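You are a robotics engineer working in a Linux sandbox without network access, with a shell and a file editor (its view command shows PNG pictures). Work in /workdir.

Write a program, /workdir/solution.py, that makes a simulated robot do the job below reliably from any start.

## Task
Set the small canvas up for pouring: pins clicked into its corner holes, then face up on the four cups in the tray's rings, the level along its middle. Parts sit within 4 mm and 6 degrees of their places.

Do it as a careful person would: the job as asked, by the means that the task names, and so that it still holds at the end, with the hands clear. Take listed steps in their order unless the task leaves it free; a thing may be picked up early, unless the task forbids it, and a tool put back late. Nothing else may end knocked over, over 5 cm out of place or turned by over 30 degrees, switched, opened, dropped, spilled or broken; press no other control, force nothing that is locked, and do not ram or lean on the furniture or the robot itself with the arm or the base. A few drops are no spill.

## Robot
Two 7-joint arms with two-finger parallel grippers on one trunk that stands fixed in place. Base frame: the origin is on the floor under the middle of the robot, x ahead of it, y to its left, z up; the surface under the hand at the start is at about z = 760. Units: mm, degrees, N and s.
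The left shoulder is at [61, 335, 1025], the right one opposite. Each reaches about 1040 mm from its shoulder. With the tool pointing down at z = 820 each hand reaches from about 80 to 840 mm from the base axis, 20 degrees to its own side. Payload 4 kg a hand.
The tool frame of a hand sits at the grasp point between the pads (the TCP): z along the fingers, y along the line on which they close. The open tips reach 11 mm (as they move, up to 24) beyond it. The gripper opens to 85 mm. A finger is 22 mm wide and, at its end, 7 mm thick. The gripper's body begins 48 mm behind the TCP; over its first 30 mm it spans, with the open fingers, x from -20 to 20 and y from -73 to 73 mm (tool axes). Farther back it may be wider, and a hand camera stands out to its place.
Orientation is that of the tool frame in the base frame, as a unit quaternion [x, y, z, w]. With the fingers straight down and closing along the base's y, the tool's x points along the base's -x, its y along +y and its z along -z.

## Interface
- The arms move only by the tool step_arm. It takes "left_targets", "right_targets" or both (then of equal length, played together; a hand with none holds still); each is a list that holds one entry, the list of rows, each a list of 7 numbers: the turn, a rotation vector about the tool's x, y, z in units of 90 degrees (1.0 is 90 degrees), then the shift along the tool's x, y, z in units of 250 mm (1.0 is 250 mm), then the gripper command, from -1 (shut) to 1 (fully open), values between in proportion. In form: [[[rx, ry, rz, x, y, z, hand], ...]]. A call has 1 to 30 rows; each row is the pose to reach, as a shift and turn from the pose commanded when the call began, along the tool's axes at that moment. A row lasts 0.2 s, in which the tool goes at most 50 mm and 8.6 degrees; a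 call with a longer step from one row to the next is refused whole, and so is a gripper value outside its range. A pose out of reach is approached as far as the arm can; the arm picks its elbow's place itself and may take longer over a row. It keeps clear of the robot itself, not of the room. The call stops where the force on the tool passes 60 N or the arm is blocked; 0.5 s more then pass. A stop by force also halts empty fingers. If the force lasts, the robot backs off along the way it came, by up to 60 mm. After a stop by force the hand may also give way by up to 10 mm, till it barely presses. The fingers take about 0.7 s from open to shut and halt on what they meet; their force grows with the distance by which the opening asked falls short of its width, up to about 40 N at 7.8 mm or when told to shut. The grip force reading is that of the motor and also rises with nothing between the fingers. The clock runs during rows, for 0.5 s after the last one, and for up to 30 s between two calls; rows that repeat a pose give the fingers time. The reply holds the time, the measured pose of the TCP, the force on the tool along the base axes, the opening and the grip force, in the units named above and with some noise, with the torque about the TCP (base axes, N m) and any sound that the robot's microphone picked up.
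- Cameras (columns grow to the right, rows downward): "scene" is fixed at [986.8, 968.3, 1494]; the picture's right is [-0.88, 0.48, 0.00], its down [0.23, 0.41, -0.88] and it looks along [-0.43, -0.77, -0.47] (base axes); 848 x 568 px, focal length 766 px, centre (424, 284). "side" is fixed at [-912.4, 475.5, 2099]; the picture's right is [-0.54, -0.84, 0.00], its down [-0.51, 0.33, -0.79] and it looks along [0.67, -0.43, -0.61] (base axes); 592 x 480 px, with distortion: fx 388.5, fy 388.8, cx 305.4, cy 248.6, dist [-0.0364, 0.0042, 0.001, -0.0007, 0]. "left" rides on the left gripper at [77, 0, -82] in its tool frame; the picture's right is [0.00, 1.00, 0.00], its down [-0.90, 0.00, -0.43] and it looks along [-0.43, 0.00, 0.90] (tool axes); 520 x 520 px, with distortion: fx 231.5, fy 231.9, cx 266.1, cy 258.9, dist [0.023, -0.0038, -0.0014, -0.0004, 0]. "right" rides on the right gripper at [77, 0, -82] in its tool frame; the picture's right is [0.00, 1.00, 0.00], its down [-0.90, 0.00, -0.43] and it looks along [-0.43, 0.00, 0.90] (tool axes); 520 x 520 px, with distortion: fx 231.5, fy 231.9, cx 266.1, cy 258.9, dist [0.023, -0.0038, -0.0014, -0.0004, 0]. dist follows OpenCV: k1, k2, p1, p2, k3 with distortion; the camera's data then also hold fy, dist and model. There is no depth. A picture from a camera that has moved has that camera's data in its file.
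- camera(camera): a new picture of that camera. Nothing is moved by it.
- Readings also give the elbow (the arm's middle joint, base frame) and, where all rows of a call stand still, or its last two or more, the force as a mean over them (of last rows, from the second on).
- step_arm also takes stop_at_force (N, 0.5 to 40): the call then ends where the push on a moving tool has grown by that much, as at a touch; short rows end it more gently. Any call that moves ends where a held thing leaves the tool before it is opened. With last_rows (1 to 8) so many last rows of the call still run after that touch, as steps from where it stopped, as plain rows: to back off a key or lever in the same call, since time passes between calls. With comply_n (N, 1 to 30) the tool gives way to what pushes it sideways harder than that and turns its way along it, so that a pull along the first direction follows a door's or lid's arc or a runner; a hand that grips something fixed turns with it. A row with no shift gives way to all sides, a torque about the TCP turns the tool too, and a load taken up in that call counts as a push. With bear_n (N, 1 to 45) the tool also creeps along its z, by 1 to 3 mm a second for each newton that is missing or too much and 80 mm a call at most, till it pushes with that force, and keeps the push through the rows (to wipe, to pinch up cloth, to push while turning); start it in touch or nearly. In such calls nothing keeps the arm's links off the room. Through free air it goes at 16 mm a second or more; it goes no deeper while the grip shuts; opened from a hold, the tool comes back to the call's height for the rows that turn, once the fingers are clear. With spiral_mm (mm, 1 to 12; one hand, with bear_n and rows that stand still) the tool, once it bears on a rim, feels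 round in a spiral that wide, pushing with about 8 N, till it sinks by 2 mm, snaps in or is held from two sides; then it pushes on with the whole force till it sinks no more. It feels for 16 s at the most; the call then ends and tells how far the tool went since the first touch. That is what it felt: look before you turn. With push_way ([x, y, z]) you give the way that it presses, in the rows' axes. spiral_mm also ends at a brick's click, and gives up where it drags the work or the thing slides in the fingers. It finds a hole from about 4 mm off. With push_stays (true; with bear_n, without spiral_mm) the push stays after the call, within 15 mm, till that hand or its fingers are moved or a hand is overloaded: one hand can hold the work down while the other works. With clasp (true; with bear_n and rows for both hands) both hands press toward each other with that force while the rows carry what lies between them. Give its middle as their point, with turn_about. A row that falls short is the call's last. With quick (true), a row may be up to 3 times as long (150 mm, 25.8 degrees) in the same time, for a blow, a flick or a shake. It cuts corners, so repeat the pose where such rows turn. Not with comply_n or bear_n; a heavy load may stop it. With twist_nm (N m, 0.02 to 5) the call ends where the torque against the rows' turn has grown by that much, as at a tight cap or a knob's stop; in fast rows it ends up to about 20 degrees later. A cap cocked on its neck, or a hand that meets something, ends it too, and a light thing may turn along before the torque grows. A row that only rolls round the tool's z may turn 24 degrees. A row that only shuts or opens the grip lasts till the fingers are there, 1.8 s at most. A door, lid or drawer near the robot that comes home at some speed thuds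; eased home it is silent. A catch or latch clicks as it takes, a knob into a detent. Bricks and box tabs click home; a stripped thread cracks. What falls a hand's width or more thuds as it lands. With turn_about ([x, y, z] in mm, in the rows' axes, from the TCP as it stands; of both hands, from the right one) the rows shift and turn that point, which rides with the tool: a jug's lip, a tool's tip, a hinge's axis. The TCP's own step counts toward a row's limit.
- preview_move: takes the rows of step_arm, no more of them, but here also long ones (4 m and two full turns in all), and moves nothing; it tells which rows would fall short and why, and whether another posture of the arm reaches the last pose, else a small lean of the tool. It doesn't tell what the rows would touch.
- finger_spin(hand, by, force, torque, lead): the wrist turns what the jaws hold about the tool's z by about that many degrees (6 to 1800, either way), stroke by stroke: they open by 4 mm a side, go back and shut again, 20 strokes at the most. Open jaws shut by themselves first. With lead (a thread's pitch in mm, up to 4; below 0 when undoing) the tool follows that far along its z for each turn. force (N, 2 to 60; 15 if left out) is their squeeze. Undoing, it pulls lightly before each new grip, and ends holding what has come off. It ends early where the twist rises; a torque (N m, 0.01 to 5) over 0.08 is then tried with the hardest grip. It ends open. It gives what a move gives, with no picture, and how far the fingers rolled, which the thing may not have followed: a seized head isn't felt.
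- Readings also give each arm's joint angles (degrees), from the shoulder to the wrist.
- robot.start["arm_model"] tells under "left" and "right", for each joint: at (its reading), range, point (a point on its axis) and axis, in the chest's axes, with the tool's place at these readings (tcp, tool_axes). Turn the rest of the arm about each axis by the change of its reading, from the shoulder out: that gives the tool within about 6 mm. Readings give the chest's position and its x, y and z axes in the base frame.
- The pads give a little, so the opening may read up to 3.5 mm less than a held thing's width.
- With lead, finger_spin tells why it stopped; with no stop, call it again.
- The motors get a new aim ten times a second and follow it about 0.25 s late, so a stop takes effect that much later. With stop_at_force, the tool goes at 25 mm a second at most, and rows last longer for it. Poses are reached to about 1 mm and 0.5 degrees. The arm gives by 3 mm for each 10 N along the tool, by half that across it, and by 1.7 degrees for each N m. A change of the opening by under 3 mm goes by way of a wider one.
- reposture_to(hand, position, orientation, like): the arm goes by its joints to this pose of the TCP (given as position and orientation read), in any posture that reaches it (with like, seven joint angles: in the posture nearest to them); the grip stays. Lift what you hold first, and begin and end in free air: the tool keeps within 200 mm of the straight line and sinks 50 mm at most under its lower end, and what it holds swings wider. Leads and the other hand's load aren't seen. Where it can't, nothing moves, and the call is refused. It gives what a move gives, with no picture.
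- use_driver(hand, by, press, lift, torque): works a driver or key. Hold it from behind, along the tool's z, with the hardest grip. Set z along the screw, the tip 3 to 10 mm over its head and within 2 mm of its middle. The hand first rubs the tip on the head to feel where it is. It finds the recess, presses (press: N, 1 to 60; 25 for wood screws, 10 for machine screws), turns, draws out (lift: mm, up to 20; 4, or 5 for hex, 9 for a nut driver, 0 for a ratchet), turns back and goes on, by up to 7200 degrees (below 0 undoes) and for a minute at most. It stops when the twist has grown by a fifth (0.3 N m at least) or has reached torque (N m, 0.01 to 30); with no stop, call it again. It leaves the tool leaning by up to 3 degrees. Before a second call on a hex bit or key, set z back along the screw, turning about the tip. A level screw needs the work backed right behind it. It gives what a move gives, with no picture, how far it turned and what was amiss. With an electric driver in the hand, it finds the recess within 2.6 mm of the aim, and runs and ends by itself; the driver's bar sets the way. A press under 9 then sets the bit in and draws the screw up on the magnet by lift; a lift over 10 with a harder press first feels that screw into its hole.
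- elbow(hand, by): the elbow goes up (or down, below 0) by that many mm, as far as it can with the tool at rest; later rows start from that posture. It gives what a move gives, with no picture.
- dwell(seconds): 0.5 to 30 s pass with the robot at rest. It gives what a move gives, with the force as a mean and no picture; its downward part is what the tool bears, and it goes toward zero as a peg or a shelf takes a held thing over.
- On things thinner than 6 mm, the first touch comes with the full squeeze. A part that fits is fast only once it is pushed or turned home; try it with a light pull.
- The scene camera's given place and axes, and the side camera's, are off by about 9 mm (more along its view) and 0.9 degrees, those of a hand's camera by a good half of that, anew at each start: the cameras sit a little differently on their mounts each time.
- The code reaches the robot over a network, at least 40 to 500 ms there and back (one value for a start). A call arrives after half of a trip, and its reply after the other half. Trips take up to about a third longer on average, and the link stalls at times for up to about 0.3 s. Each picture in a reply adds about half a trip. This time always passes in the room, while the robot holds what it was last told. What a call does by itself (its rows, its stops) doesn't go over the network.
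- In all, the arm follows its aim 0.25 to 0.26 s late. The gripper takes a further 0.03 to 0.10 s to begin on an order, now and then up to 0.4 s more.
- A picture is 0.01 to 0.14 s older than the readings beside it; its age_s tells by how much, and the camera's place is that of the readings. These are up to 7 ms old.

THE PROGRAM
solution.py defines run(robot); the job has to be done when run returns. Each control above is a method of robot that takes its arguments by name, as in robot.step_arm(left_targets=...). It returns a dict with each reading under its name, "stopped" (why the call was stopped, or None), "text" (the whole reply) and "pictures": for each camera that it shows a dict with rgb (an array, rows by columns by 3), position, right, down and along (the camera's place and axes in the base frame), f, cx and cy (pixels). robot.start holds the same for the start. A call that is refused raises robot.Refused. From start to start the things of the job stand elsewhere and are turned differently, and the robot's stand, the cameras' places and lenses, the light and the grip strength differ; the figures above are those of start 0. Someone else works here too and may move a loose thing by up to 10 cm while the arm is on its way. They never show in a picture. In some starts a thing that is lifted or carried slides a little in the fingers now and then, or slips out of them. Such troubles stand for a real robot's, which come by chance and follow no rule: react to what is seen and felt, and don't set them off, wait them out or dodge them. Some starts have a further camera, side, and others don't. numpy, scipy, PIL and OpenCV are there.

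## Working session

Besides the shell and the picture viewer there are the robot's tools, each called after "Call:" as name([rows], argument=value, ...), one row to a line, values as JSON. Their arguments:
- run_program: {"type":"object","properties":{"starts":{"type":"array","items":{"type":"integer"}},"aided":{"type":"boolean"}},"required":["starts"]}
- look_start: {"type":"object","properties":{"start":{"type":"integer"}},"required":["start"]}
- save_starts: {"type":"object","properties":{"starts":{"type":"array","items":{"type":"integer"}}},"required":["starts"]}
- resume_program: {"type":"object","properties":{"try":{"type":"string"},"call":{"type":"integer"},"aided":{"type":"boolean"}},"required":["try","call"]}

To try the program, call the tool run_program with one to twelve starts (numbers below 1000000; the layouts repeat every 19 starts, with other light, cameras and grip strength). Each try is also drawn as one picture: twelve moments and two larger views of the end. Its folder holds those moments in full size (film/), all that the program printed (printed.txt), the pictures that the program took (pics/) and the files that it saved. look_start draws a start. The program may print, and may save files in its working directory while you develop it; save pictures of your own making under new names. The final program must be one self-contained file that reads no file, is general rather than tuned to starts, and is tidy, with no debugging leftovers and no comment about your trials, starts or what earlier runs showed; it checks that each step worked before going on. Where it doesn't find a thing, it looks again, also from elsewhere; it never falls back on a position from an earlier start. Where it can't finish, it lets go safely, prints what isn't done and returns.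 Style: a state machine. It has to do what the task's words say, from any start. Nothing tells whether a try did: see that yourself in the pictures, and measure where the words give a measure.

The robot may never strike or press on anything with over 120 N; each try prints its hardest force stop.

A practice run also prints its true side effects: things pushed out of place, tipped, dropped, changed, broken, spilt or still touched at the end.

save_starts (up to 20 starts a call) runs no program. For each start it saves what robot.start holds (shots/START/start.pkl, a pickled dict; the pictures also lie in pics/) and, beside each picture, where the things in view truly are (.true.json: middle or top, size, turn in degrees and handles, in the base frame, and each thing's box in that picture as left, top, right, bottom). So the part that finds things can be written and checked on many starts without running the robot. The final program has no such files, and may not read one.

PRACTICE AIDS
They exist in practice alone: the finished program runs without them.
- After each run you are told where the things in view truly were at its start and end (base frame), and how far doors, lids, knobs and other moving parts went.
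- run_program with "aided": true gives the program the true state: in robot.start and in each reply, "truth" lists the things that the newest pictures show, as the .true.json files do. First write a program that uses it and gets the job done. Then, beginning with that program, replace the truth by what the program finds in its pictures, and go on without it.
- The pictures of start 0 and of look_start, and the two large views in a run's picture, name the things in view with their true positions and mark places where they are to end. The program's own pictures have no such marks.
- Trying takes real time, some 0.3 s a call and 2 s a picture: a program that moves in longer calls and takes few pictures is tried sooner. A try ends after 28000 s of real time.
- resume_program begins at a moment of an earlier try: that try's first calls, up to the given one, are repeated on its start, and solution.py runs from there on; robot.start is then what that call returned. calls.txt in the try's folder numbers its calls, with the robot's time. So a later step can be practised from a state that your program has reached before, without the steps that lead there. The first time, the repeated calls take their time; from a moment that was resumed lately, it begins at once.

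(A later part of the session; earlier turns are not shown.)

Call:
run_program(starts=[2000,2001,2002,2003,2005,2006,2007,2008,5003,5004,5005,5006], aided=true)

```text
start 2000: the program ran to its end; ended at 1351 s after 570 calls; force stops 0; side effects: none; picture: runs/031_start2000/film.png
truly, at the start (base frame, mm): drip tray middle [670.0, 50.0, 776.0], turned -90.0 degrees; riser cup middle [452.0, 1.0, 790.0], turned 37.0 degrees; riser cup middle [640.0, -212.0, 793.0], turned -5.0 degrees; riser cup middle [756.0, -145.0, 793.0], turned -23.0 degrees; riser cup middle [730.0, -271.0, 793.0], turned -116.0 degrees; small canvas middle [704.0, 358.0, 777.0], turned 12.0 degrees; pocket level middle [507.0, -288.0, 783.0], turned -170.0 degrees; giant push pin middle [516.0, 414.0, 777.0], turned -71.0 degrees; giant push pin middle [466.0, 182.0, 773.0], turned -90.0 degrees; giant push pin middle [638.0, 214.0, 777.0], turned 46.0 degrees; giant push pin middle [461.0, 221.0, 771.0], turned -132.0 degrees; cork block middle [535.0, 310.0, 776.0], turned -90.0 degrees; blue work board middle [635.0, 50.0, 764.0], turned -90.0 degrees
truly, at the end (base frame, mm): drip tray middle [670.0, 50.0, 776.0], turned -90.0 degrees; riser cup middle [452.0, 1.0, 790.0], turned 37.0 degrees; riser cup middle [640.0, -212.0, 793.0], turned -5.0 degrees; riser cup middle [756.0, -145.0, 793.0], turned -23.0 degrees; riser cup middle [730.0, -271.0, 793.0], turned -116.0 degrees; small canvas middle [703.0, 358.0, 777.0], turned 12.0 degrees; pocket level middle [507.0, -288.0, 783.0], turned -170.0 degrees; giant push pin middle [632.0, 281.0, 793.0], turned 45.0 degrees; cork block middle [535.0, 310.0, 776.0], turned -90.0 degrees; pour stand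 leaflet middle [636.0, 705.0, 893.0], turned -58.0 degrees
66 SEAT_PIN: the pin has slipped out of the left hand
136 TURN_PIN: the pin has slipped out of the left hand
198 SEAT_PIN: the pin has slipped out of the left hand
325 PICK_PIN: no loose pin is in sight
348 PICK_PIN: no loose pin is in sight
368 PICK_PIN: no loose pin is in sight
388 PICK_PIN: no loose pin is in sight
408 PICK_PIN: no loose pin is in sight
428 PICK_PIN: no loose pin is in sight
448 PICK_PIN: no loose pin is in sight
468 PICK_PIN: no loose pin is in sight
488 PICK_PIN: no loose pin is in sight
508 PICK_PIN: no loose pin is in sight
528 PICK_PIN: no loose pin is in sight
548 PICK_PIN: no loose pin is in sight
568 PICK_PIN: no loose pin is in sight
570 Not done: pins in the canvas, cups in the rings, canvas on the cups, level on the canvas
calls 570 setbacks 16 real 1738

start 2001: the program ran to its end; ended at 731 s after 344 calls; force stops 0; side effects: none; picture: runs/031_start2001/film.png
truly, at the start (base frame, mm): drip tray middle [605.0, -3.0, 776.0], turned -90.0 degrees; riser cup middle [444.0, -1.0, 793.0], turned 98.0 degrees; riser cup middle [488.0, -323.0, 793.0], turned -28.0 degrees; riser cup middle [663.0, -216.0, 793.0], turned 113.0 degrees; riser cup middle [680.0, -420.0, 785.0], turned -58.0 degrees; small canvas middle [682.0, 238.0, 777.0], turned -5.0 degrees; pocket level middle [420.0, -147.0, 783.0], turned -84.0 degrees; giant push pin middle [398.0, 175.0, 771.0], turned 73.0 degrees; giant push pin middle [457.0, 379.0, 774.0], turned -176.0 degrees; giant push pin middle [419.0, 85.0, 777.0], turned -45.0 degrees; giant push pin middle [510.0, 208.0, 777.0], turned -170.0 degrees; cork block middle [472.0, 258.0, 776.0], turned -90.0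 degrees; blue work board middle [570.0, -2.0, 764.0], turned -90.0 degrees; teal paint bottle middle [874.0, 92.0, 870.0], turned -91.0 degrees; gold paint bottle middle [873.0, 48.0, 870.0], turned -91.0 degrees
truly, at the end (base frame, mm): drip tray middle [606.0, -3.0, 776.0], turned -90.0 degrees; riser cup middle [444.0, -1.0, 793.0], turned 98.0 degrees; riser cup middle [488.0, -323.0, 793.0], turned -28.0 degrees; riser cup middle [663.0, -216.0, 793.0], turned 113.0 degrees; riser cup middle [680.0, -420.0, 785.0], turned -58.0 degrees; small canvas middle [681.0, 237.0, 777.0], turned -5.0 degrees; pocket level middle [420.0, -147.0, 783.0], turned -84.0 degrees; giant push pin middle [762.0, 170.0, 793.0], turned 128.0 degrees; giant push pin middle [591.0, 184.0, 793.0], turned 157.0 degrees; giant push pin middle [771.0, 290.0, 793.0], turned 52.0 degrees; giant push pin middle [601.0, 304.0, 793.0], turned 153.0 degrees; cork block middle [472.0, 258.0, 776.0], turned -90.0 degrees; stand cup middle [838.0, 423.0, 786.0], turned -80.0 degrees; blue work board middle [570.0, -2.0, 764.0], turned -90.0 degrees; teal paint bottle middle [874.0, 92.0, 870.0], turned -91.0 degrees; gold paint bottle middle [873.0, 48.0, 870.0], turned -91.0 degrees
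truly, parts that move: teal paint bottle nozzle turns from 0 (shut) to 180 (open) degrees: 0 at the start, 0 to 0 on the way, 0 at the end
65 SEAT_PIN: the pin has slipped out of the left hand
135 SEAT_PIN: the pin has slipped out of the left hand
226 SEAT_PIN: the pin has slipped out of the left hand
calls 344 setbacks 3 real 1116

start 2002: the program ran to its end; ended at 945 s after 428 calls; force stops 0; side effects: none; picture: runs/031_start2002/film.png
truly, at the start (base frame, mm): drip tray middle [670.0, 0.0, 776.0], turned -90.0 degrees; riser cup middle [647.0, -228.0, 793.0], turned -136.0 degrees; riser cup middle [631.0, -358.0, 793.0], turned -152.0 degrees; riser cup middle [778.0, -200.0, 793.0], turned -135.0 degrees; riser cup middle [740.0, -310.0, 793.0], turned 120.0 degrees; small canvas middle [695.0, 273.0, 777.0], turned -90.0 degrees; pocket level middle [504.0, -252.0, 783.0], turned -34.0 degrees; giant push pin middle [490.0, 42.0, 777.0], turned 11.0 degrees; giant push pin middle [590.0, 406.0, 769.0], turned 151.0 degrees; giant push pin middle [484.0, 151.0, 777.0], turned -43.0 degrees; giant push pin middle [521.0, -49.0, 777.0], turned -3.0 degrees; cork block middle [535.0, 260.0, 776.0], turned -90.0 degrees; blue work board middle [635.0, 0.0, 764.0], turned -90.0 degrees
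truly, at the end (base frame, mm): drip tray middle [670.0, 0.0, 776.0], turned -90.0 degrees; riser cup middle [647.0, -228.0, 793.0], turned -136.0 degrees; riser cup middle [631.0, -358.0, 793.0], turned -152.0 degrees; riser cup middle [778.0, -200.0, 793.0], turned -135.0 degrees; riser cup middle [740.0, -310.0, 793.0], turned 120.0 degrees; small canvas middle [695.0, 272.0, 777.0], turned -90.0 degrees; pocket level middle [504.0, -252.0, 783.0], turned -34.0 degrees; giant push pin middle [755.0, 357.0, 793.0], turned 72.0 degrees; giant push pin middle [755.0, 186.0, 793.0], turned -68.0 degrees; giant push pin middle [635.0, 358.0, 793.0], turned -140.0 degrees; cork block middle [535.0, 261.0, 776.0], turned -90.0 degrees; stand cup middle [888.0, 423.0, 786.0], turned -80.0 degrees; pour stand leaflet middle [644.0, 682.0, 893.0], turned -61.0 degrees; blue work board middle [635.0, 0.0, 764.0], turned -90.0 degrees; teal paint bottle middle [924.0, 92.0, 870.0], turned -91.0 degrees; gold paint bottle middle [923.0, 47.0, 870.0], turned -91.0 degrees
66 SEAT_PIN: the pin has slipped out of the left hand
132 SEAT_PIN: the pin has slipped out of the left hand
196 SEAT_PIN: the pin has slipped out of the left hand
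276 PICK_PIN: the fingers missed the pin
310 PICK_PIN: the fingers don't get round the pin
calls 428 setbacks 5 real 1404

start 2003: the program ran to its end; ended at 743 s after 345 calls; force stops 0; side effects: none; picture: runs/031_start2003/film.png
truly, at the start (base frame, mm): drip tray middle [635.0, 8.0, 776.0], turned -89.0 degrees; riser cup middle [460.0, 24.0, 793.0], turned -92.0 degrees; riser cup middle [408.0, -266.0, 791.0], turned 118.0 degrees; riser cup middle [681.0, -229.0, 793.0], turned -120.0 degrees; riser cup middle [686.0, -346.0, 793.0], turned 60.0 degrees; small canvas middle [645.0, 273.0, 777.0], turned -90.0 degrees; pocket level middle [497.0, -354.0, 783.0], turned 93.0 degrees; giant push pin middle [537.0, 329.0, 777.0], turned -172.0 degrees; giant push pin middle [409.0, -5.0, 769.0], turned -177.0 degrees; giant push pin middle [409.0, 107.0, 769.0], turned 5.0 degrees; giant push pin middle [406.0, 231.0, 771.0], turned 88.0 degrees; blue work board middle [585.0, 0.0, 764.0], turned -90.0 degrees; cork block middle [485.0, 260.0, 776.0], turned -90.0 degrees; gold paint bottle middle [873.0, 47.0, 870.0], turned -91.0 degrees; teal paint bottle middle [874.0, 92.0, 870.0], turned -91.0 degrees; cream paint bottle middle [874.0, 3.0, 870.0], turned -91.0 degrees
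truly, at the end (base frame, mm): drip tray middle [635.0, 8.0, 776.0], turned -89.0 degrees; riser cup middle [460.0, 24.0, 793.0], turned -92.0 degrees; riser cup middle [408.0, -266.0, 791.0], turned 118.0 degrees; riser cup middle [681.0, -229.0, 793.0], turned -120.0 degrees; riser cup middle [686.0, -346.0, 793.0], turned 60.0 degrees; small canvas middle [645.0, 274.0, 777.0], turned -90.0 degrees; pocket level middle [497.0, -354.0, 783.0], turned 93.0 degrees; giant push pin middle [705.0, 359.0, 793.0], turned 62.0 degrees; giant push pin middle [585.0, 359.0, 793.0], turned 26.0 degrees; giant push pin middle [705.0, 188.0, 794.0], turned 64.0 degrees; cork block middle [485.0, 260.0, 776.0], turned -90.0 degrees; stand cup middle [838.0, 423.0, 786.0], turned -80.0 degrees; pour stand leaflet middle [583.0, 670.0, 893.0], turned -58.0 degrees; blue work board middle [585.0, 0.0, 764.0], turned -90.0 degrees; teal paint bottle middle [874.0, 92.0, 870.0], turned -91.0 degrees; gold paint bottle middle [873.0, 47.0, 870.0], turned -91.0 degrees
63 SEAT_PIN: the pin has slipped out of the left hand
131 TURN_PIN: the pin has slipped out of the left hand
229 SEAT_PIN: the pin has slipped out of the left hand
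calls 345 setbacks 3 real 1187

start 2005: the program ran to its end; ended at 1536 s after 639 calls; force stops 0; side effects: none; picture: runs/031_start2005/film.png
truly, at the start (base frame, mm): drip tray middle [610.0, -82.0, 776.0], turned -89.0 degrees; riser cup middle [443.0, -174.0, 793.0], turned 45.0 degrees; riser cup middle [589.0, -486.0, 790.0], turned -79.0 degrees; riser cup middle [704.0, -290.0, 793.0], turned -180.0 degrees; riser cup middle [684.0, -392.0, 793.0], turned 121.0 degrees; small canvas middle [674.0, 241.0, 777.0], turned -3.0 degrees; pocket level middle [467.0, -412.0, 783.0], turned 97.0 degrees; giant push pin middle [523.0, 105.0, 777.0], turned -88.0 degrees; giant push pin middle [517.0, 188.0, 777.0], turned 25.0 degrees; giant push pin middle [426.0, -36.0, 777.0], turned 67.0 degrees; giant push pin middle [420.0, -104.0, 777.0], turned -7.0 degrees; blue work board middle [575.0, -83.0, 764.0], turned -89.0 degrees; cork block middle [473.0, 176.0, 776.0], turned -89.0 degrees; teal paint bottle middle [874.0, -8.0, 870.0], turned -91.0 degrees; gold paint bottle middle [873.0, -53.0, 870.0], turned -91.0 degrees; cream paint bottle middle [874.0, -97.0, 870.0], turned -91.0 degrees
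truly, at the end (base frame, mm): drip tray middle [610.0, -82.0, 776.0], turned -89.0 degrees; riser cup middle [443.0, -174.0, 793.0], turned 45.0 degrees; riser cup middle [589.0, -486.0, 790.0], turned -79.0 degrees; riser cup middle [704.0, -290.0, 793.0], turned -180.0 degrees; riser cup middle [684.0, -392.0, 793.0], turned 121.0 degrees; small canvas middle [674.0, 241.0, 777.0], turned -3.0 degrees; pocket level middle [467.0, -412.0, 783.0], turned 97.0 degrees; giant push pin middle [763.0, 297.0, 793.0], turned 167.0 degrees; giant push pin middle [757.0, 177.0, 793.0], turned 66.0 degrees; giant push pin middle [735.0, 259.0, 780.0], turned 174.0 degrees; giant push pin middle [586.0, 186.0, 793.0], turned 82.0 degrees; pour stand leaflet middle [580.0, 578.0, 893.0], turned -63.0 degrees; cork block middle [473.0, 176.0, 776.0], turned -89.0 degrees
truly, parts that move: dryer switch slides from 0 (shut) to 16 (open) mm: -0 at the start, -0 to -0 on the way, -0 at the end; teal paint bottle nozzle turns from 0 (shut) to 180 (open) degrees: 0 at the start, 0 to 0 on the way, 0 at the end
94 SEAT_PIN: the pin has slipped out of the left hand
175 SEAT_PIN: the pin has slipped out of the left hand
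238 SEAT_PIN: the pin has slipped out of the left hand
336 PICK_PIN: the fingers missed the pin
364 PICK_PIN: the fingers have no room round the pin
401 PICK_PIN: the fingers don't get round the pin
429 PICK_PIN: the pin is no longer where it was seen
530 PICK_PIN: no loose pin is in sight
558 PICK_PIN: the fingers have no room round the pin
587 PICK_PIN: the fingers have no room round the pin
616 PICK_PIN: the fingers have no room round the pin
calls 639 setbacks 11 real 1805

start 2006: the program ran to its end; ended at 762 s after 315 calls; force stops 0; side effects: none; picture: runs/031_start2006/film.png
truly, at the start (base frame, mm): drip tray middle [622.0, -86.0, 776.0], turned -91.0 degrees; riser cup middle [530.0, -268.0, 793.0], turned -6.0 degrees; riser cup middle [429.0, -134.0, 793.0], turned 111.0 degrees; riser cup middle [674.0, -489.0, 790.0], turned -85.0 degrees; riser cup middle [649.0, -386.0, 793.0], turned -13.0 degrees; small canvas middle [654.0, 186.0, 777.0], turned -91.0 degrees; pocket level middle [506.0, -377.0, 783.0], turned -176.0 degrees; giant push pin middle [536.0, 262.0, 777.0], turned -32.0 degrees; giant push pin middle [475.0, 48.0, 777.0], turned -11.0 degrees; giant push pin middle [462.0, 242.0, 777.0], turned -29.0 degrees; giant push pin middle [435.0, -34.0, 777.0], turned 54.0 degrees; cork block middle [493.0, 177.0, 776.0], turned -91.0 degrees; blue work board middle [587.0, -85.0, 764.0], turned -91.0 degrees; paint cup middle [760.0, -675.0, 816.0], turned -70.0 degrees; stand cup middle [837.0, -525.0, 786.0], turned -10.0 degrees; dark blue paint bottle middle [876.0, -191.0, 870.0], turned -92.0 degrees
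truly, at the end (base frame, mm): drip tray middle [622.0, -86.0, 776.0], turned -91.0 degrees; riser cup middle [530.0, -268.0, 793.0], turned -6.0 degrees; riser cup middle [429.0, -134.0, 793.0], turned 111.0 degrees; riser cup middle [674.0, -489.0, 790.0], turned -85.0 degrees; riser cup middle [649.0, -386.0, 793.0], turned -13.0 degrees; small canvas middle [653.0, 186.0, 777.0], turned -91.0 degrees; pocket level middle [506.0, -377.0, 783.0], turned -176.0 degrees; giant push pin middle [595.0, 273.0, 793.0], turned 168.0 degrees; giant push pin middle [711.0, 99.0, 793.0], turned -107.0 degrees; giant push pin middle [591.0, 102.0, 794.0], turned -55.0 degrees; giant push pin middle [715.0, 270.0, 793.0], turned 170.0 degrees; cork block middle [493.0, 177.0, 776.0], turned -91.0 degrees; stand cup middle [838.0, 323.0, 786.0], turned -80.0 degrees; pour stand leaflet middle [591.0, 559.0, 893.0], turned -66.0 degrees; blue work board middle [587.0, -85.0, 764.0], turned -91.0 degrees; teal paint bottle middle [874.0, -8.0, 870.0], turned -91.0 degrees
truly, parts that move: dryer switch slides from 0 (shut) to 16 (open) mm: -0 at the start, -0 to -0 on the way, -0 at the end
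71 SEAT_PIN: the pin has slipped out of the left hand
142 TURN_PIN: the pin has slipped out of the left hand
208 TURN_PIN: the pin has slipped out of the left hand
calls 315 setbacks 3 real 1031

start 2007: the program ran to its end; ended at 736 s after 329 calls; force stops 0; side effects: none; picture: runs/031_start2007/film.png
truly, at the start (base frame, mm): drip tray middle [670.0, 0.0, 776.0], turned -90.0 degrees; riser cup middle [661.0, -267.0, 793.0], turned 67.0 degrees; riser cup middle [625.0, -404.0, 790.0], turned 111.0 degrees; riser cup middle [808.0, -215.0, 792.0], turned -95.0 degrees; riser cup middle [784.0, -332.0, 793.0], turned 11.0 degrees; small canvas middle [714.0, 239.0, 777.0], turned -1.0 degrees; pocket level middle [526.0, -178.0, 783.0], turned -170.0 degrees; giant push pin middle [433.0, 279.0, 769.0], turned 144.0 degrees; giant push pin middle [481.0, 192.0, 777.0], turned 26.0 degrees; giant push pin middle [575.0, 241.0, 777.0], turned -24.0 degrees; giant push pin middle [483.0, 124.0, 777.0], turned -89.0 degrees; cork block middle [535.0, 260.0, 776.0], turned -90.0 degrees; blue work board middle [635.0, 0.0, 764.0], turned -90.0 degrees; teal paint bottle middle [924.0, 92.0, 870.0], turned -91.0 degrees; gold paint bottle middle [923.0, 47.0, 870.0], turned -91.0 degrees
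truly, at the end (base frame, mm): drip tray middle [670.0, 0.0, 776.0], turned -90.0 degrees; riser cup middle [661.0, -267.0, 793.0], turned 67.0 degrees; riser cup middle [625.0, -404.0, 790.0], turned 111.0 degrees; riser cup middle [808.0, -215.0, 792.0], turned -95.0 degrees; riser cup middle [784.0, -332.0, 793.0], turned 11.0 degrees; small canvas middle [711.0, 240.0, 777.0], turned 0.0 degrees; pocket level middle [526.0, -178.0, 783.0], turned -170.0 degrees; giant push pin middle [796.0, 179.0, 794.0], turned 18.0 degrees; giant push pin middle [797.0, 299.0, 793.0], turned 65.0 degrees; giant push pin middle [625.0, 181.0, 793.0], turned 25.0 degrees; giant push pin middle [626.0, 301.0, 793.0], turned -34.0 degrees; cork block middle [535.0, 260.0, 776.0], turned -90.0 degrees; blue work board middle [635.0, 0.0, 764.0], turned -90.0 degrees; stand cup middle [888.0, 423.0, 786.0], turned -80.0 degrees; teal paint bottle middle [924.0, 92.0, 870.0], turned -91.0 degrees; gold paint bottle middle [923.0, 47.0, 870.0], turned -91.0 degrees
truly, parts that move: teal paint bottle nozzle turns from 0 (shut) to 180 (open) degrees: 0 at the start, 0 to 0 on the way, 0 at the end
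67 SEAT_PIN: the pin has slipped out of the left hand
137 SEAT_PIN: the pin has slipped out of the left hand
208 TURN_PIN: the pin has slipped out of the left hand
calls 329 setbacks 3 real 1131

start 2008: the program ran to its end; ended at 1317 s after 543 calls; force stops 0; side effects: none; picture: runs/031_start2008/film.png
truly, at the start (base frame, mm): drip tray middle [670.0, -100.0, 776.0], turned -90.0 degrees; riser cup middle [474.0, -343.0, 793.0], turned -99.0 degrees; riser cup middle [624.0, -502.0, 790.0], turned 137.0 degrees; riser cup middle [795.0, -297.0, 793.0], turned 17.0 degrees; riser cup middle [728.0, -474.0, 793.0], turned 91.0 degrees; small canvas middle [720.0, 193.0, 777.0], turned -123.0 degrees; pocket level middle [478.0, -221.0, 783.0], turned 84.0 degrees; giant push pin middle [442.0, -24.0, 769.0], turned -21.0 degrees; giant push pin middle [567.0, 235.0, 777.0], turned 162.0 degrees; giant push pin middle [499.0, -51.0, 777.0], turned 117.0 degrees; giant push pin middle [466.0, 95.0, 773.0], turned -67.0 degrees; cork block middle [535.0, 160.0, 776.0], turned -90.0 degrees; blue work board middle [635.0, -100.0, 764.0], turned -90.0 degrees
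truly, at the end (base frame, mm): drip tray middle [670.0, -100.0, 776.0], turned -90.0 degrees; riser cup middle [474.0, -343.0, 793.0], turned -99.0 degrees; riser cup middle [624.0, -502.0, 790.0], turned 137.0 degrees; riser cup middle [795.0, -297.0, 793.0], turned 17.0 degrees; riser cup middle [728.0, -474.0, 793.0], turned 91.0 degrees; small canvas middle [722.0, 192.0, 777.0], turned -123.0 degrees; pocket level middle [478.0, -221.0, 783.0], turned 84.0 degrees; giant push pin middle [819.0, 230.0, 793.0], turned -64.0 degrees; giant push pin middle [567.0, 235.0, 777.0], turned 162.0 degrees; giant push pin middle [718.0, 297.0, 793.0], turned 166.0 degrees; giant push pin middle [725.0, 88.0, 793.0], turned -109.0 degrees; pour stand leaflet middle [637.0, 568.0, 893.0], turned -57.0 degrees; cork block middle [535.0, 160.0, 776.0], turned -90.0 degrees
truly, parts that move: teal paint bottle nozzle turns from 0 (shut) to 180 (open) degrees: 0 at the start, 0 to 0 on the way, 0 at the end; dryer switch slides from 0 (shut) to 16 (open) mm: -0 at the start, -0 to -0 on the way, -0 at the end
72 SEAT_PIN: the pin has slipped out of the left hand
150 SEAT_PIN: the pin has slipped out of the left hand
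227 PICK_PIN: the fingers have no room round the pin
289 SEAT_PIN: the pin has slipped out of the left hand
318 PICK_PIN: the fingers have no room round the pin
347 PICK_PIN: the fingers have no room round the pin
376 PICK_PIN: the fingers have no room round the pin
405 PICK_PIN: the fingers have no room round the pin
493 PICK_PIN: the fingers have no room round the pin
521 PICK_PIN: the fingers have no room round the pin
calls 543 setbacks 10 real 1819

start 5003: the program ran to its end; ended at 859 s after 353 calls; force stops 0; side effects: none; picture: runs/031_start5003/film.png
truly, at the start (base frame, mm): drip tray middle [605.0, -3.0, 776.0], turned -90.0 degrees; riser cup middle [444.0, -1.0, 793.0], turned 98.0 degrees; riser cup middle [488.0, -323.0, 793.0], turned -28.0 degrees; riser cup middle [663.0, -216.0, 793.0], turned 113.0 degrees; riser cup middle [680.0, -420.0, 785.0], turned -58.0 degrees; small canvas middle [682.0, 238.0, 777.0], turned -5.0 degrees; pocket level middle [420.0, -147.0, 783.0], turned -84.0 degrees; giant push pin middle [399.0, 175.0, 771.0], turned 73.0 degrees; giant push pin middle [457.0, 379.0, 774.0], turned -176.0 degrees; giant push pin middle [419.0, 85.0, 777.0], turned -45.0 degrees; giant push pin middle [510.0, 207.0, 777.0], turned -170.0 degrees; cork block middle [472.0, 258.0, 776.0], turned -90.0 degrees; blue work board middle [570.0, -2.0, 764.0], turned -90.0 degrees; dark blue paint bottle middle [876.0, -91.0, 870.0], turned -92.0 degrees; green paint bottle middle [873.0, -41.0, 870.0], turned -91.0 degrees
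truly, at the end (base frame, mm): drip tray middle [605.0, -3.0, 776.0], turned -90.0 degrees; riser cup middle [444.0, -1.0, 793.0], turned 98.0 degrees; riser cup middle [488.0, -323.0, 793.0], turned -28.0 degrees; riser cup middle [663.0, -216.0, 793.0], turned 113.0 degrees; riser cup middle [680.0, -420.0, 785.0], turned -58.0 degrees; small canvas middle [682.0, 238.0, 777.0], turned -5.0 degrees; pocket level middle [420.0, -147.0, 783.0], turned -84.0 degrees; giant push pin middle [399.0, 175.0, 771.0], turned 73.0 degrees; giant push pin middle [457.0, 379.0, 774.0], turned -176.0 degrees; giant push pin middle [419.0, 85.0, 777.0], turned -45.0 degrees; giant push pin middle [510.0, 207.0, 777.0], turned -170.0 degrees; cork block middle [472.0, 258.0, 776.0], turned -90.0 degrees; pour stand leaflet middle [579.0, 672.0, 893.0], turned -57.0 degrees
51 SURVEY: the canvas isn't in sight
71 SURVEY: the canvas isn't in sight
91 SURVEY: the canvas isn't in sight
111 SURVEY: the canvas isn't in sight
131 SURVEY: the canvas isn't in sight
151 SURVEY: the canvas isn't in sight
171 SURVEY: the canvas isn't in sight
191 SURVEY: the canvas isn't in sight
211 SURVEY: the canvas isn't in sight
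231 SURVEY: the canvas isn't in sight
251 SURVEY: the canvas isn't in sight
271 SURVEY: the canvas isn't in sight
291 SURVEY: the canvas isn't in sight
311 SURVEY: the canvas isn't in sight
331 SURVEY: the canvas isn't in sight
351 SURVEY: the canvas isn't in sight
353 Not done: pins in the canvas, cups in the rings, canvas on the cups, level on the canvas
calls 353 setbacks 16 real 1530

start 5004: the program ran to its end; ended at 717 s after 296 calls; force stops 0; side effects: none; picture: runs/031_start5004/film.png
truly, at the start (base frame, mm): drip tray middle [670.0, 0.0, 776.0], turned -90.0 degrees; riser cup middle [647.0, -228.0, 793.0], turned -136.0 degrees; riser cup middle [631.0, -358.0, 793.0], turned -152.0 degrees; riser cup middle [778.0, -200.0, 793.0], turned -135.0 degrees; riser cup middle [740.0, -310.0, 793.0], turned 120.0 degrees; small canvas middle [695.0, 273.0, 777.0], turned -90.0 degrees; pocket level middle [504.0, -252.0, 783.0], turned -34.0 degrees; giant push pin middle [490.0, 42.0, 777.0], turned 11.0 degrees; giant push pin middle [590.0, 406.0, 769.0], turned 151.0 degrees; giant push pin middle [484.0, 151.0, 777.0], turned -43.0 degrees; giant push pin middle [521.0, -49.0, 777.0], turned -3.0 degrees; cork block middle [535.0, 260.0, 776.0], turned -90.0 degrees; blue work board middle [635.0, 0.0, 764.0], turned -90.0 degrees; teal paint bottle middle [924.0, 92.0, 870.0], turned -91.0 degrees
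truly, at the end (base frame, mm): drip tray middle [670.0, 0.0, 776.0], turned -90.0 degrees; riser cup middle [730.0, -86.0, 797.0], turned -135.0 degrees; riser cup middle [610.0, -86.0, 797.0], turned -152.0 degrees; riser cup middle [729.0, 85.0, 797.0], turned -12.0 degrees; riser cup middle [609.0, 87.0, 797.0], turned -19.0 degrees; small canvas middle [695.0, 273.0, 777.0], turned -90.0 degrees; pocket level middle [504.0, -252.0, 783.0], turned -34.0 degrees; giant push pin middle [490.0, 42.0, 777.0], turned 11.0 degrees; giant push pin middle [590.0, 406.0, 769.0], turned 151.0 degrees; giant push pin middle [484.0, 151.0, 777.0], turned -43.0 degrees; giant push pin middle [521.0, -49.0, 777.0], turned -3.0 degrees; blue work board middle [635.0, 0.0, 764.0], turned -90.0 degrees; dark blue paint bottle middle [926.0, -91.0, 870.0], turned -92.0 degrees; green paint bottle middle [923.0, -41.0, 870.0], turned -91.0 degrees; cream paint bottle middle [924.0, 3.0, 870.0], turned -91.0 degrees; gold paint bottle middle [923.0, 47.0, 870.0], turned -91.0 degrees
61 PLACE_CUP: the cup has slipped out of the right hand
117 PLACE_CUP: the cup has slipped out of the right hand
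176 PLACE_CUP: the cup has slipped out of the right hand
226 STAND_CUP: the cup has shifted in the right hand
calls 296 setbacks 4 real 1149

start 5005: the program ran to its end; ended at 697 s after 332 calls; force stops 0; side effects: none; picture: runs/031_start5005/film.png
truly, at the start (base frame, mm): drip tray middle [635.0, 8.0, 776.0], turned -89.0 degrees; riser cup middle [460.0, 24.0, 793.0], turned -92.0 degrees; riser cup middle [408.0, -266.0, 791.0], turned 118.0 degrees; riser cup middle [681.0, -229.0, 793.0], turned -120.0 degrees; riser cup middle [686.0, -346.0, 793.0], turned 60.0 degrees; small canvas middle [645.0, 273.0, 777.0], turned -90.0 degrees; pocket level middle [497.0, -354.0, 783.0], turned 93.0 degrees; giant push pin middle [537.0, 329.0, 777.0], turned -172.0 degrees; giant push pin middle [409.0, -5.0, 769.0], turned -177.0 degrees; giant push pin middle [409.0, 107.0, 769.0], turned 5.0 degrees; giant push pin middle [406.0, 231.0, 771.0], turned 88.0 degrees; blue work board middle [585.0, 0.0, 764.0], turned -90.0 degrees; cork block middle [485.0, 260.0, 776.0], turned -90.0 degrees; teal paint bottle middle [874.0, 92.0, 870.0], turned -91.0 degrees; gold paint bottle middle [873.0, 47.0, 870.0], turned -91.0 degrees
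truly, at the end (base frame, mm): drip tray middle [635.0, 8.0, 776.0], turned -89.0 degrees; riser cup middle [694.0, 94.0, 797.0], turned -136.0 degrees; riser cup middle [576.0, 93.0, 797.0], turned 69.0 degrees; riser cup middle [695.0, -77.0, 797.0], turned -121.0 degrees; riser cup middle [576.0, -78.0, 797.0], turned 60.0 degrees; small canvas middle [645.0, 273.0, 777.0], turned -90.0 degrees; pocket level middle [497.0, -354.0, 783.0], turned 93.0 degrees; giant push pin middle [537.0, 329.0, 777.0], turned -172.0 degrees; giant push pin middle [409.0, -5.0, 769.0], turned -177.0 degrees; giant push pin middle [409.0, 107.0, 769.0], turned 5.0 degrees; giant push pin middle [406.0, 231.0, 771.0], turned 88.0 degrees; blue work board middle [585.0, 0.0, 764.0], turned -90.0 degrees; green paint bottle middle [873.0, -41.0, 870.0], turned -91.0 degrees; dark blue paint bottle middle [876.0, -91.0, 870.0], turned -92.0 degrees; cream paint bottle middle [874.0, 3.0, 870.0], turned -91.0 degrees; gold paint bottle middle [873.0, 47.0, 870.0], turned -91.0 degrees
62 PLACE_CUP: the cup has slipped out of the right hand
144 PLACE_CUP: the cup has slipped out of the right hand
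200 PLACE_CUP: the cup has slipped out of the right hand
254 PLACE_CUP: the cup has slipped out of the right hand
calls 332 setbacks 4 real 1292

start 5006: the program ran to its end; ended at 845 s after 346 calls; force stops 0; side effects: none; picture: runs/031_start5006/film.png
truly, at the start (base frame, mm): drip tray middle [620.0, 0.0, 776.0], turned -90.0 degrees; riser cup middle [571.0, -283.0, 793.0], turned 51.0 degrees; riser cup middle [589.0, -374.0, 793.0], turned 174.0 degrees; riser cup middle [690.0, -215.0, 793.0], turned 50.0 degrees; riser cup middle [690.0, -310.0, 793.0], turned 120.0 degrees; small canvas middle [642.0, 292.0, 777.0], turned -14.0 degrees; pocket level middle [432.0, -85.0, 783.0], turned 94.0 degrees; giant push pin middle [480.0, 95.0, 777.0], turned 65.0 degrees; giant push pin middle [404.0, 59.0, 779.0], turned -97.0 degrees; giant push pin middle [403.0, 313.0, 769.0], turned 159.0 degrees; giant push pin middle [400.0, 162.0, 769.0], turned 19.0 degrees; cork block middle [485.0, 260.0, 776.0], turned -90.0 degrees; blue work board middle [585.0, 0.0, 764.0], turned -90.0 degrees
truly, at the end (base frame, mm): drip tray middle [620.0, 0.0, 776.0], turned -90.0 degrees; riser cup middle [679.0, -85.0, 797.0], turned 48.0 degrees; riser cup middle [560.0, -85.0, 797.0], turned 174.0 degrees; riser cup middle [680.0, 85.0, 797.0], turned 43.0 degrees; riser cup middle [561.0, 86.0, 797.0], turned 121.0 degrees; small canvas middle [642.0, 292.0, 777.0], turned -14.0 degrees; pocket level middle [432.0, -85.0, 783.0], turned 94.0 degrees; giant push pin middle [480.0, 95.0, 777.0], turned 65.0 degrees; giant push pin middle [404.0, 59.0, 779.0], turned -97.0 degrees; giant push pin middle [403.0, 313.0, 769.0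], turned 159.0 degrees; giant push pin middle [400.0, 162.0, 769.0], turned 19.0 degrees; blue work board middle [585.0, 0.0, 764.0], turned -90.0 degrees; dark blue paint bottle middle [876.0, -91.0, 870.0], turned -92.0 degrees; green paint bottle middle [873.0, -41.0, 870.0], turned -91.0 degrees; cream paint bottle middle [874.0, 3.0, 870.0], turned -91.0 degrees; cork block middle [485.0, 260.0, 776.0], turned -90.0 degrees
57 PICK_CUP: the cup has moved
93 PLACE_CUP: the cup has slipped out of the right hand
150 PLACE_CUP: the cup has slipped out of the right hand
211 PLACE_CUP: the cup has slipped out of the right hand
268 STAND_CUP: the cup has shifted in the right hand
calls 346 setbacks 5 real 1291
```

```bash
cd /workdir && ls && wc -l src/* && ls runs | tail -30
```

```text
__pycache__
build.py
cal0.pkl
cfg.py
dev.py
dev_stub.py
ed.py
ev.py
harness.py
lg.sh
lib.py
mont.py
mount0.pkl
mounts.pkl
pics
pm.py
runs
rv.py
shots
solution.py
src
st.sh
start0
t1.py
t10.py
t11.py
t12.py
t13.py
t14.py
t15.py
t16.py
t17.py
t18.py
t19.py
t2.py
t20.py
t21.py
t22.py
t23.py
t24.py
t25.py
t26.py
t27.py
t28.py
t29.py
t3.py
t30.py
t31.py
t32.py
t33.py
t34.py
t35.py
t36.py
t37.py
t38.py
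t39.py
t3b.py
t4.py
t40.py
t41.py
t42.py
t43.py
t44.py
t45.py
t46.py
t47.py
t48.py
t5.py
t6.py
t7.py
t8.py
t9.py
uv.py
v
    23 src/00_head.py
   101 src/a_geom.py
    83 src/b_kin.py
    76 src/c_room.py
   166 src/d_view.py
   122 src/e_fit.py
   234 src/f_things.py
   131 src/g_pin.py
   204 src/h_arm.py
   124 src/i_scene.py
   147 src/j_grips.py
   727 src/k_job.py
  2138 total
026_start4000
026_start4012
026_start4024
027_start20
027_start21
027_start22
027_start23
027_start24
027_start25
027_start26
027_start27
027_start28
027_start29
027_start30
027_start31
028_start21
029_start21
030_start21
031_start2000
031_start2001
031_start2002
031_start2003
031_start2005
031_start2006
031_start2007
031_start2008
031_start5003
031_start5004
031_start5005
031_start5006
```

```bash
cd /workdir && cat src/00_head.py src/a_geom.py src/c_room.py
```

```text
"""Sets a small canvas up for pouring, as a state machine (see Job).

The left hand clicks the four pins into the corner holes of the canvas, which lies face down. The right hand
stands the cups in the tray's rings. The left hand then lifts the canvas and passes it to the right one, which
turns it face up and lays it on the cups. Last, the level is laid along the canvas's middle.

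Everything is found with the hand cameras, by fitting the things' shapes to the pictures. Each step is checked by
sight or touch; after a setback the hands draw back, the table is surveyed again and the job goes on from there.
Units are mm, degrees and N.
"""

from collections import Counter
from contextlib import suppress
from dataclasses import dataclass, replace
from enum import Enum, auto
from functools import cached_property, lru_cache
from itertools import product

import cv2
import numpy as np
from scipy import ndimage
from scipy.spatial.transform import Rotation

# ---------------------------------------------------------------- geometry

UP = np.array([0.0, 0.0, 1.0])


def unit(v):
    v = np.asarray(v, float)
    return v / np.maximum(np.linalg.norm(v, axis=-1, keepdims=True), 1e-12)


def turn(axis, degrees):
    """Rotation matrices about one axis, by one angle or an array of them."""
    return Rotation.from_rotvec(np.multiply.outer(np.radians(degrees), unit(axis))).as_matrix()


def rot_y(degrees):
    return turn([0, 1, 0], degrees)


def rot_z(degrees):
    return turn(UP, degrees)


def rotvec(matrix):
    """Rotation vector in degrees."""
    return Rotation.from_matrix(matrix).as_rotvec(degrees=True)


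def heading(degrees):
    a = np.radians(degrees)
    return np.stack([np.cos(a), np.sin(a), np.zeros_like(a)], -1)


def azimuth(v):
    return float(np.degrees(np.arctan2(v[1], v[0])))


def wrap(degrees, period=360.0):
    return (degrees + period / 2) % period - period / 2


def angle_between(a, b):
    return float(np.degrees(np.arccos(np.clip(unit(a) @ unit(b), -1, 1))))


def align(a, b):
    """The smallest rotation that takes direction a to direction b."""
    return Rotation.align_vectors([unit(b)], [unit(a)])[0].as_matrix()


def hand_down(yaw, lean=0.0):
    """Tool axes with the camera on the side of `yaw`; a positive lean lifts the camera's side."""
    return rot_z(yaw) @ np.diag([1.0, -1.0, -1.0]) @ rot_y(lean)


class Pose:
    """A rigid frame: place p and axes R (columns)."""

    def __init__(self, p=(0, 0, 0), R=None):
        self.p = np.array(p, float)
        self.R = np.eye(3) if R is None else np.array(R, float)

    def __matmul__(self, other):
        return Pose(self.p + self.R @ other.p, self.R @ other.R)

    def inv(self):
        return Pose(-self.R.T @ self.p, self.R.T)

    def out(self, points):
        """Own coordinates to outer ones."""
        return np.asarray(points, float) @ self.R.T + self.p

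    def into(self, points):
        return (np.asarray(points, float) - self.p) @ self.R

    def shifted(self, by):
        return Pose(self.p + by, self.R)

    def raised(self, height):
        return self.shifted(height * UP)

    def back(self, distance):
        return self.shifted(-distance * self.R[:, 2])

    def nudged(self, x):
        """Shifted (mm) and turned (degrees) in its own axes by the six numbers x."""
        return self @ Pose(x[:3], Rotation.from_rotvec(x[3:], degrees=True).as_matrix())

    def gap(self, other):
        """Distance in mm and angle in degrees."""
        return np.linalg.norm(self.p - other.p), np.linalg.norm(rotvec(self.R.T @ other.R))

    def toward(self, other, share):
        w = rotvec(self.R.T @ other.R) * share
        return Pose(self.p + share * (other.p - self.p), self.R @ Rotation.from_rotvec(w, degrees=True).as_matrix())

    @property
    def yaw(self):
        return azimuth(self.R[:, 0])


# ---------------------------------------------------------------- room to move

TABLE_Z, BOARD_Z = 760.0, 768.0
OPEN = 85.0


def grid(*axes):
    return np.stack(np.meshgrid(*axes, indexing="ij"), -1).reshape(-1, len(axes)).astype(float)


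def tip_reach(opening):
    """How far the fingertips stand out beyond the TCP."""
    return float(np.interp(opening, [0, 18, 30, 45, 65, 85], [23.9, 24.2, 23.3, 21.8, 17.6, 11.0]))


def finger_points(opening):
    """Points on the skin of the finger on the tool's +y side."""
    tip, inner = tip_reach(opening), opening / 2
    return np.vstack([grid(np.array([-1, -0.35, 0.35, 1]) * half, [inner, inner + thick], [tip - depth])
                      for depth, half, thick in ((0, 11, 7), (6, 11, 8), (11, 11, 12), (22, 11, 13), (33, 14, 17),
                                                 (45, 17, 31))]
                     + [grid([-19, 0, 19], [inner / 2, 64 + opening / 9], [-58, -75])])


@lru_cache(maxsize=None)
def hand_points(opening):
    """Points on the skin of hand and wrist, in the tool's frame."""
    side = [finger_points(opening), grid([-20, 0, 20], [0, 20], [-48]),
            grid([-56, -32], [0, 16], [-83, -120]), grid([64, 88], [0, 14], [-83]), grid([100], [0, 14], [-104]),
            grid([60, 85], [0, 25, 48], [-140, -172])]
    round_side = heading(np.arange(0, 181, 30.0))
    side += [radius * round_side + [0, 0, z] for z, radius in ((-103, 38), (-165, 40), (-230, 46), (-320, 55))]
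    side = np.vstack(side)
    return np.vstack([side, side * [1, -1, 1]])


class Block:
    """An upright prism that stands on the table: a rectangle (half sizes) grown by a radius, solid or just a wall."""

    def __init__(self, centre, yaw, half, top, radius=0.0, wall=None):
        self.frame, self.half = Pose([*centre[:2], top], rot_z(yaw)), np.array(half, float)
        self.radius, self.wall, self.extent = radius, wall, np.hypot(*half) + radius

    def across(self, points):
        """Distance from the ground plan; below 0 inside."""
        across = self._outside(np.abs(self.frame.into(points)[..., :2]) - self.half) - self.radius
        return across if self.wall is None else np.maximum(across, -across - self.wall)

    def distance(self, points):
        return self._outside(np.stack([self.across(points), points[..., 2] - self.frame.p[2]], -1))

    @staticmethod
    def _outside(excess):
        return np.linalg.norm(np.maximum(excess, 0), axis=-1) + np.minimum(excess.max(-1), 0)


def distances(blocks, points):
    """How far each point is from the table or the nearest block, up to 40 mm."""
    least = np.minimum(points[..., 2] - TABLE_Z, 40.0)
    for block in blocks:
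        offset = points - block.frame.p
        near = (offset[..., 2] < 40) & (np.hypot(offset[..., 0], offset[..., 1]) < block.extent + 40)
        if near.any():
            least[near] = np.minimum(least[near], block.distance(points[near]))
    return least


def clearance(blocks, points):
    return distances(blocks, points).min()


def hand_room(blocks, poses, openings):
    """The room left round the hand in each pose; the farther a part is from the fingertips, the more it needs."""
    skins = np.array([hand_points(round(opening)) for opening in openings])
    points = np.array([pose.out(skin) for pose, skin in zip(poses, skins)])
    return (distances(blocks, points) - 0.07 * np.maximum(15 - skins[..., 2], 0)).min(1)
```

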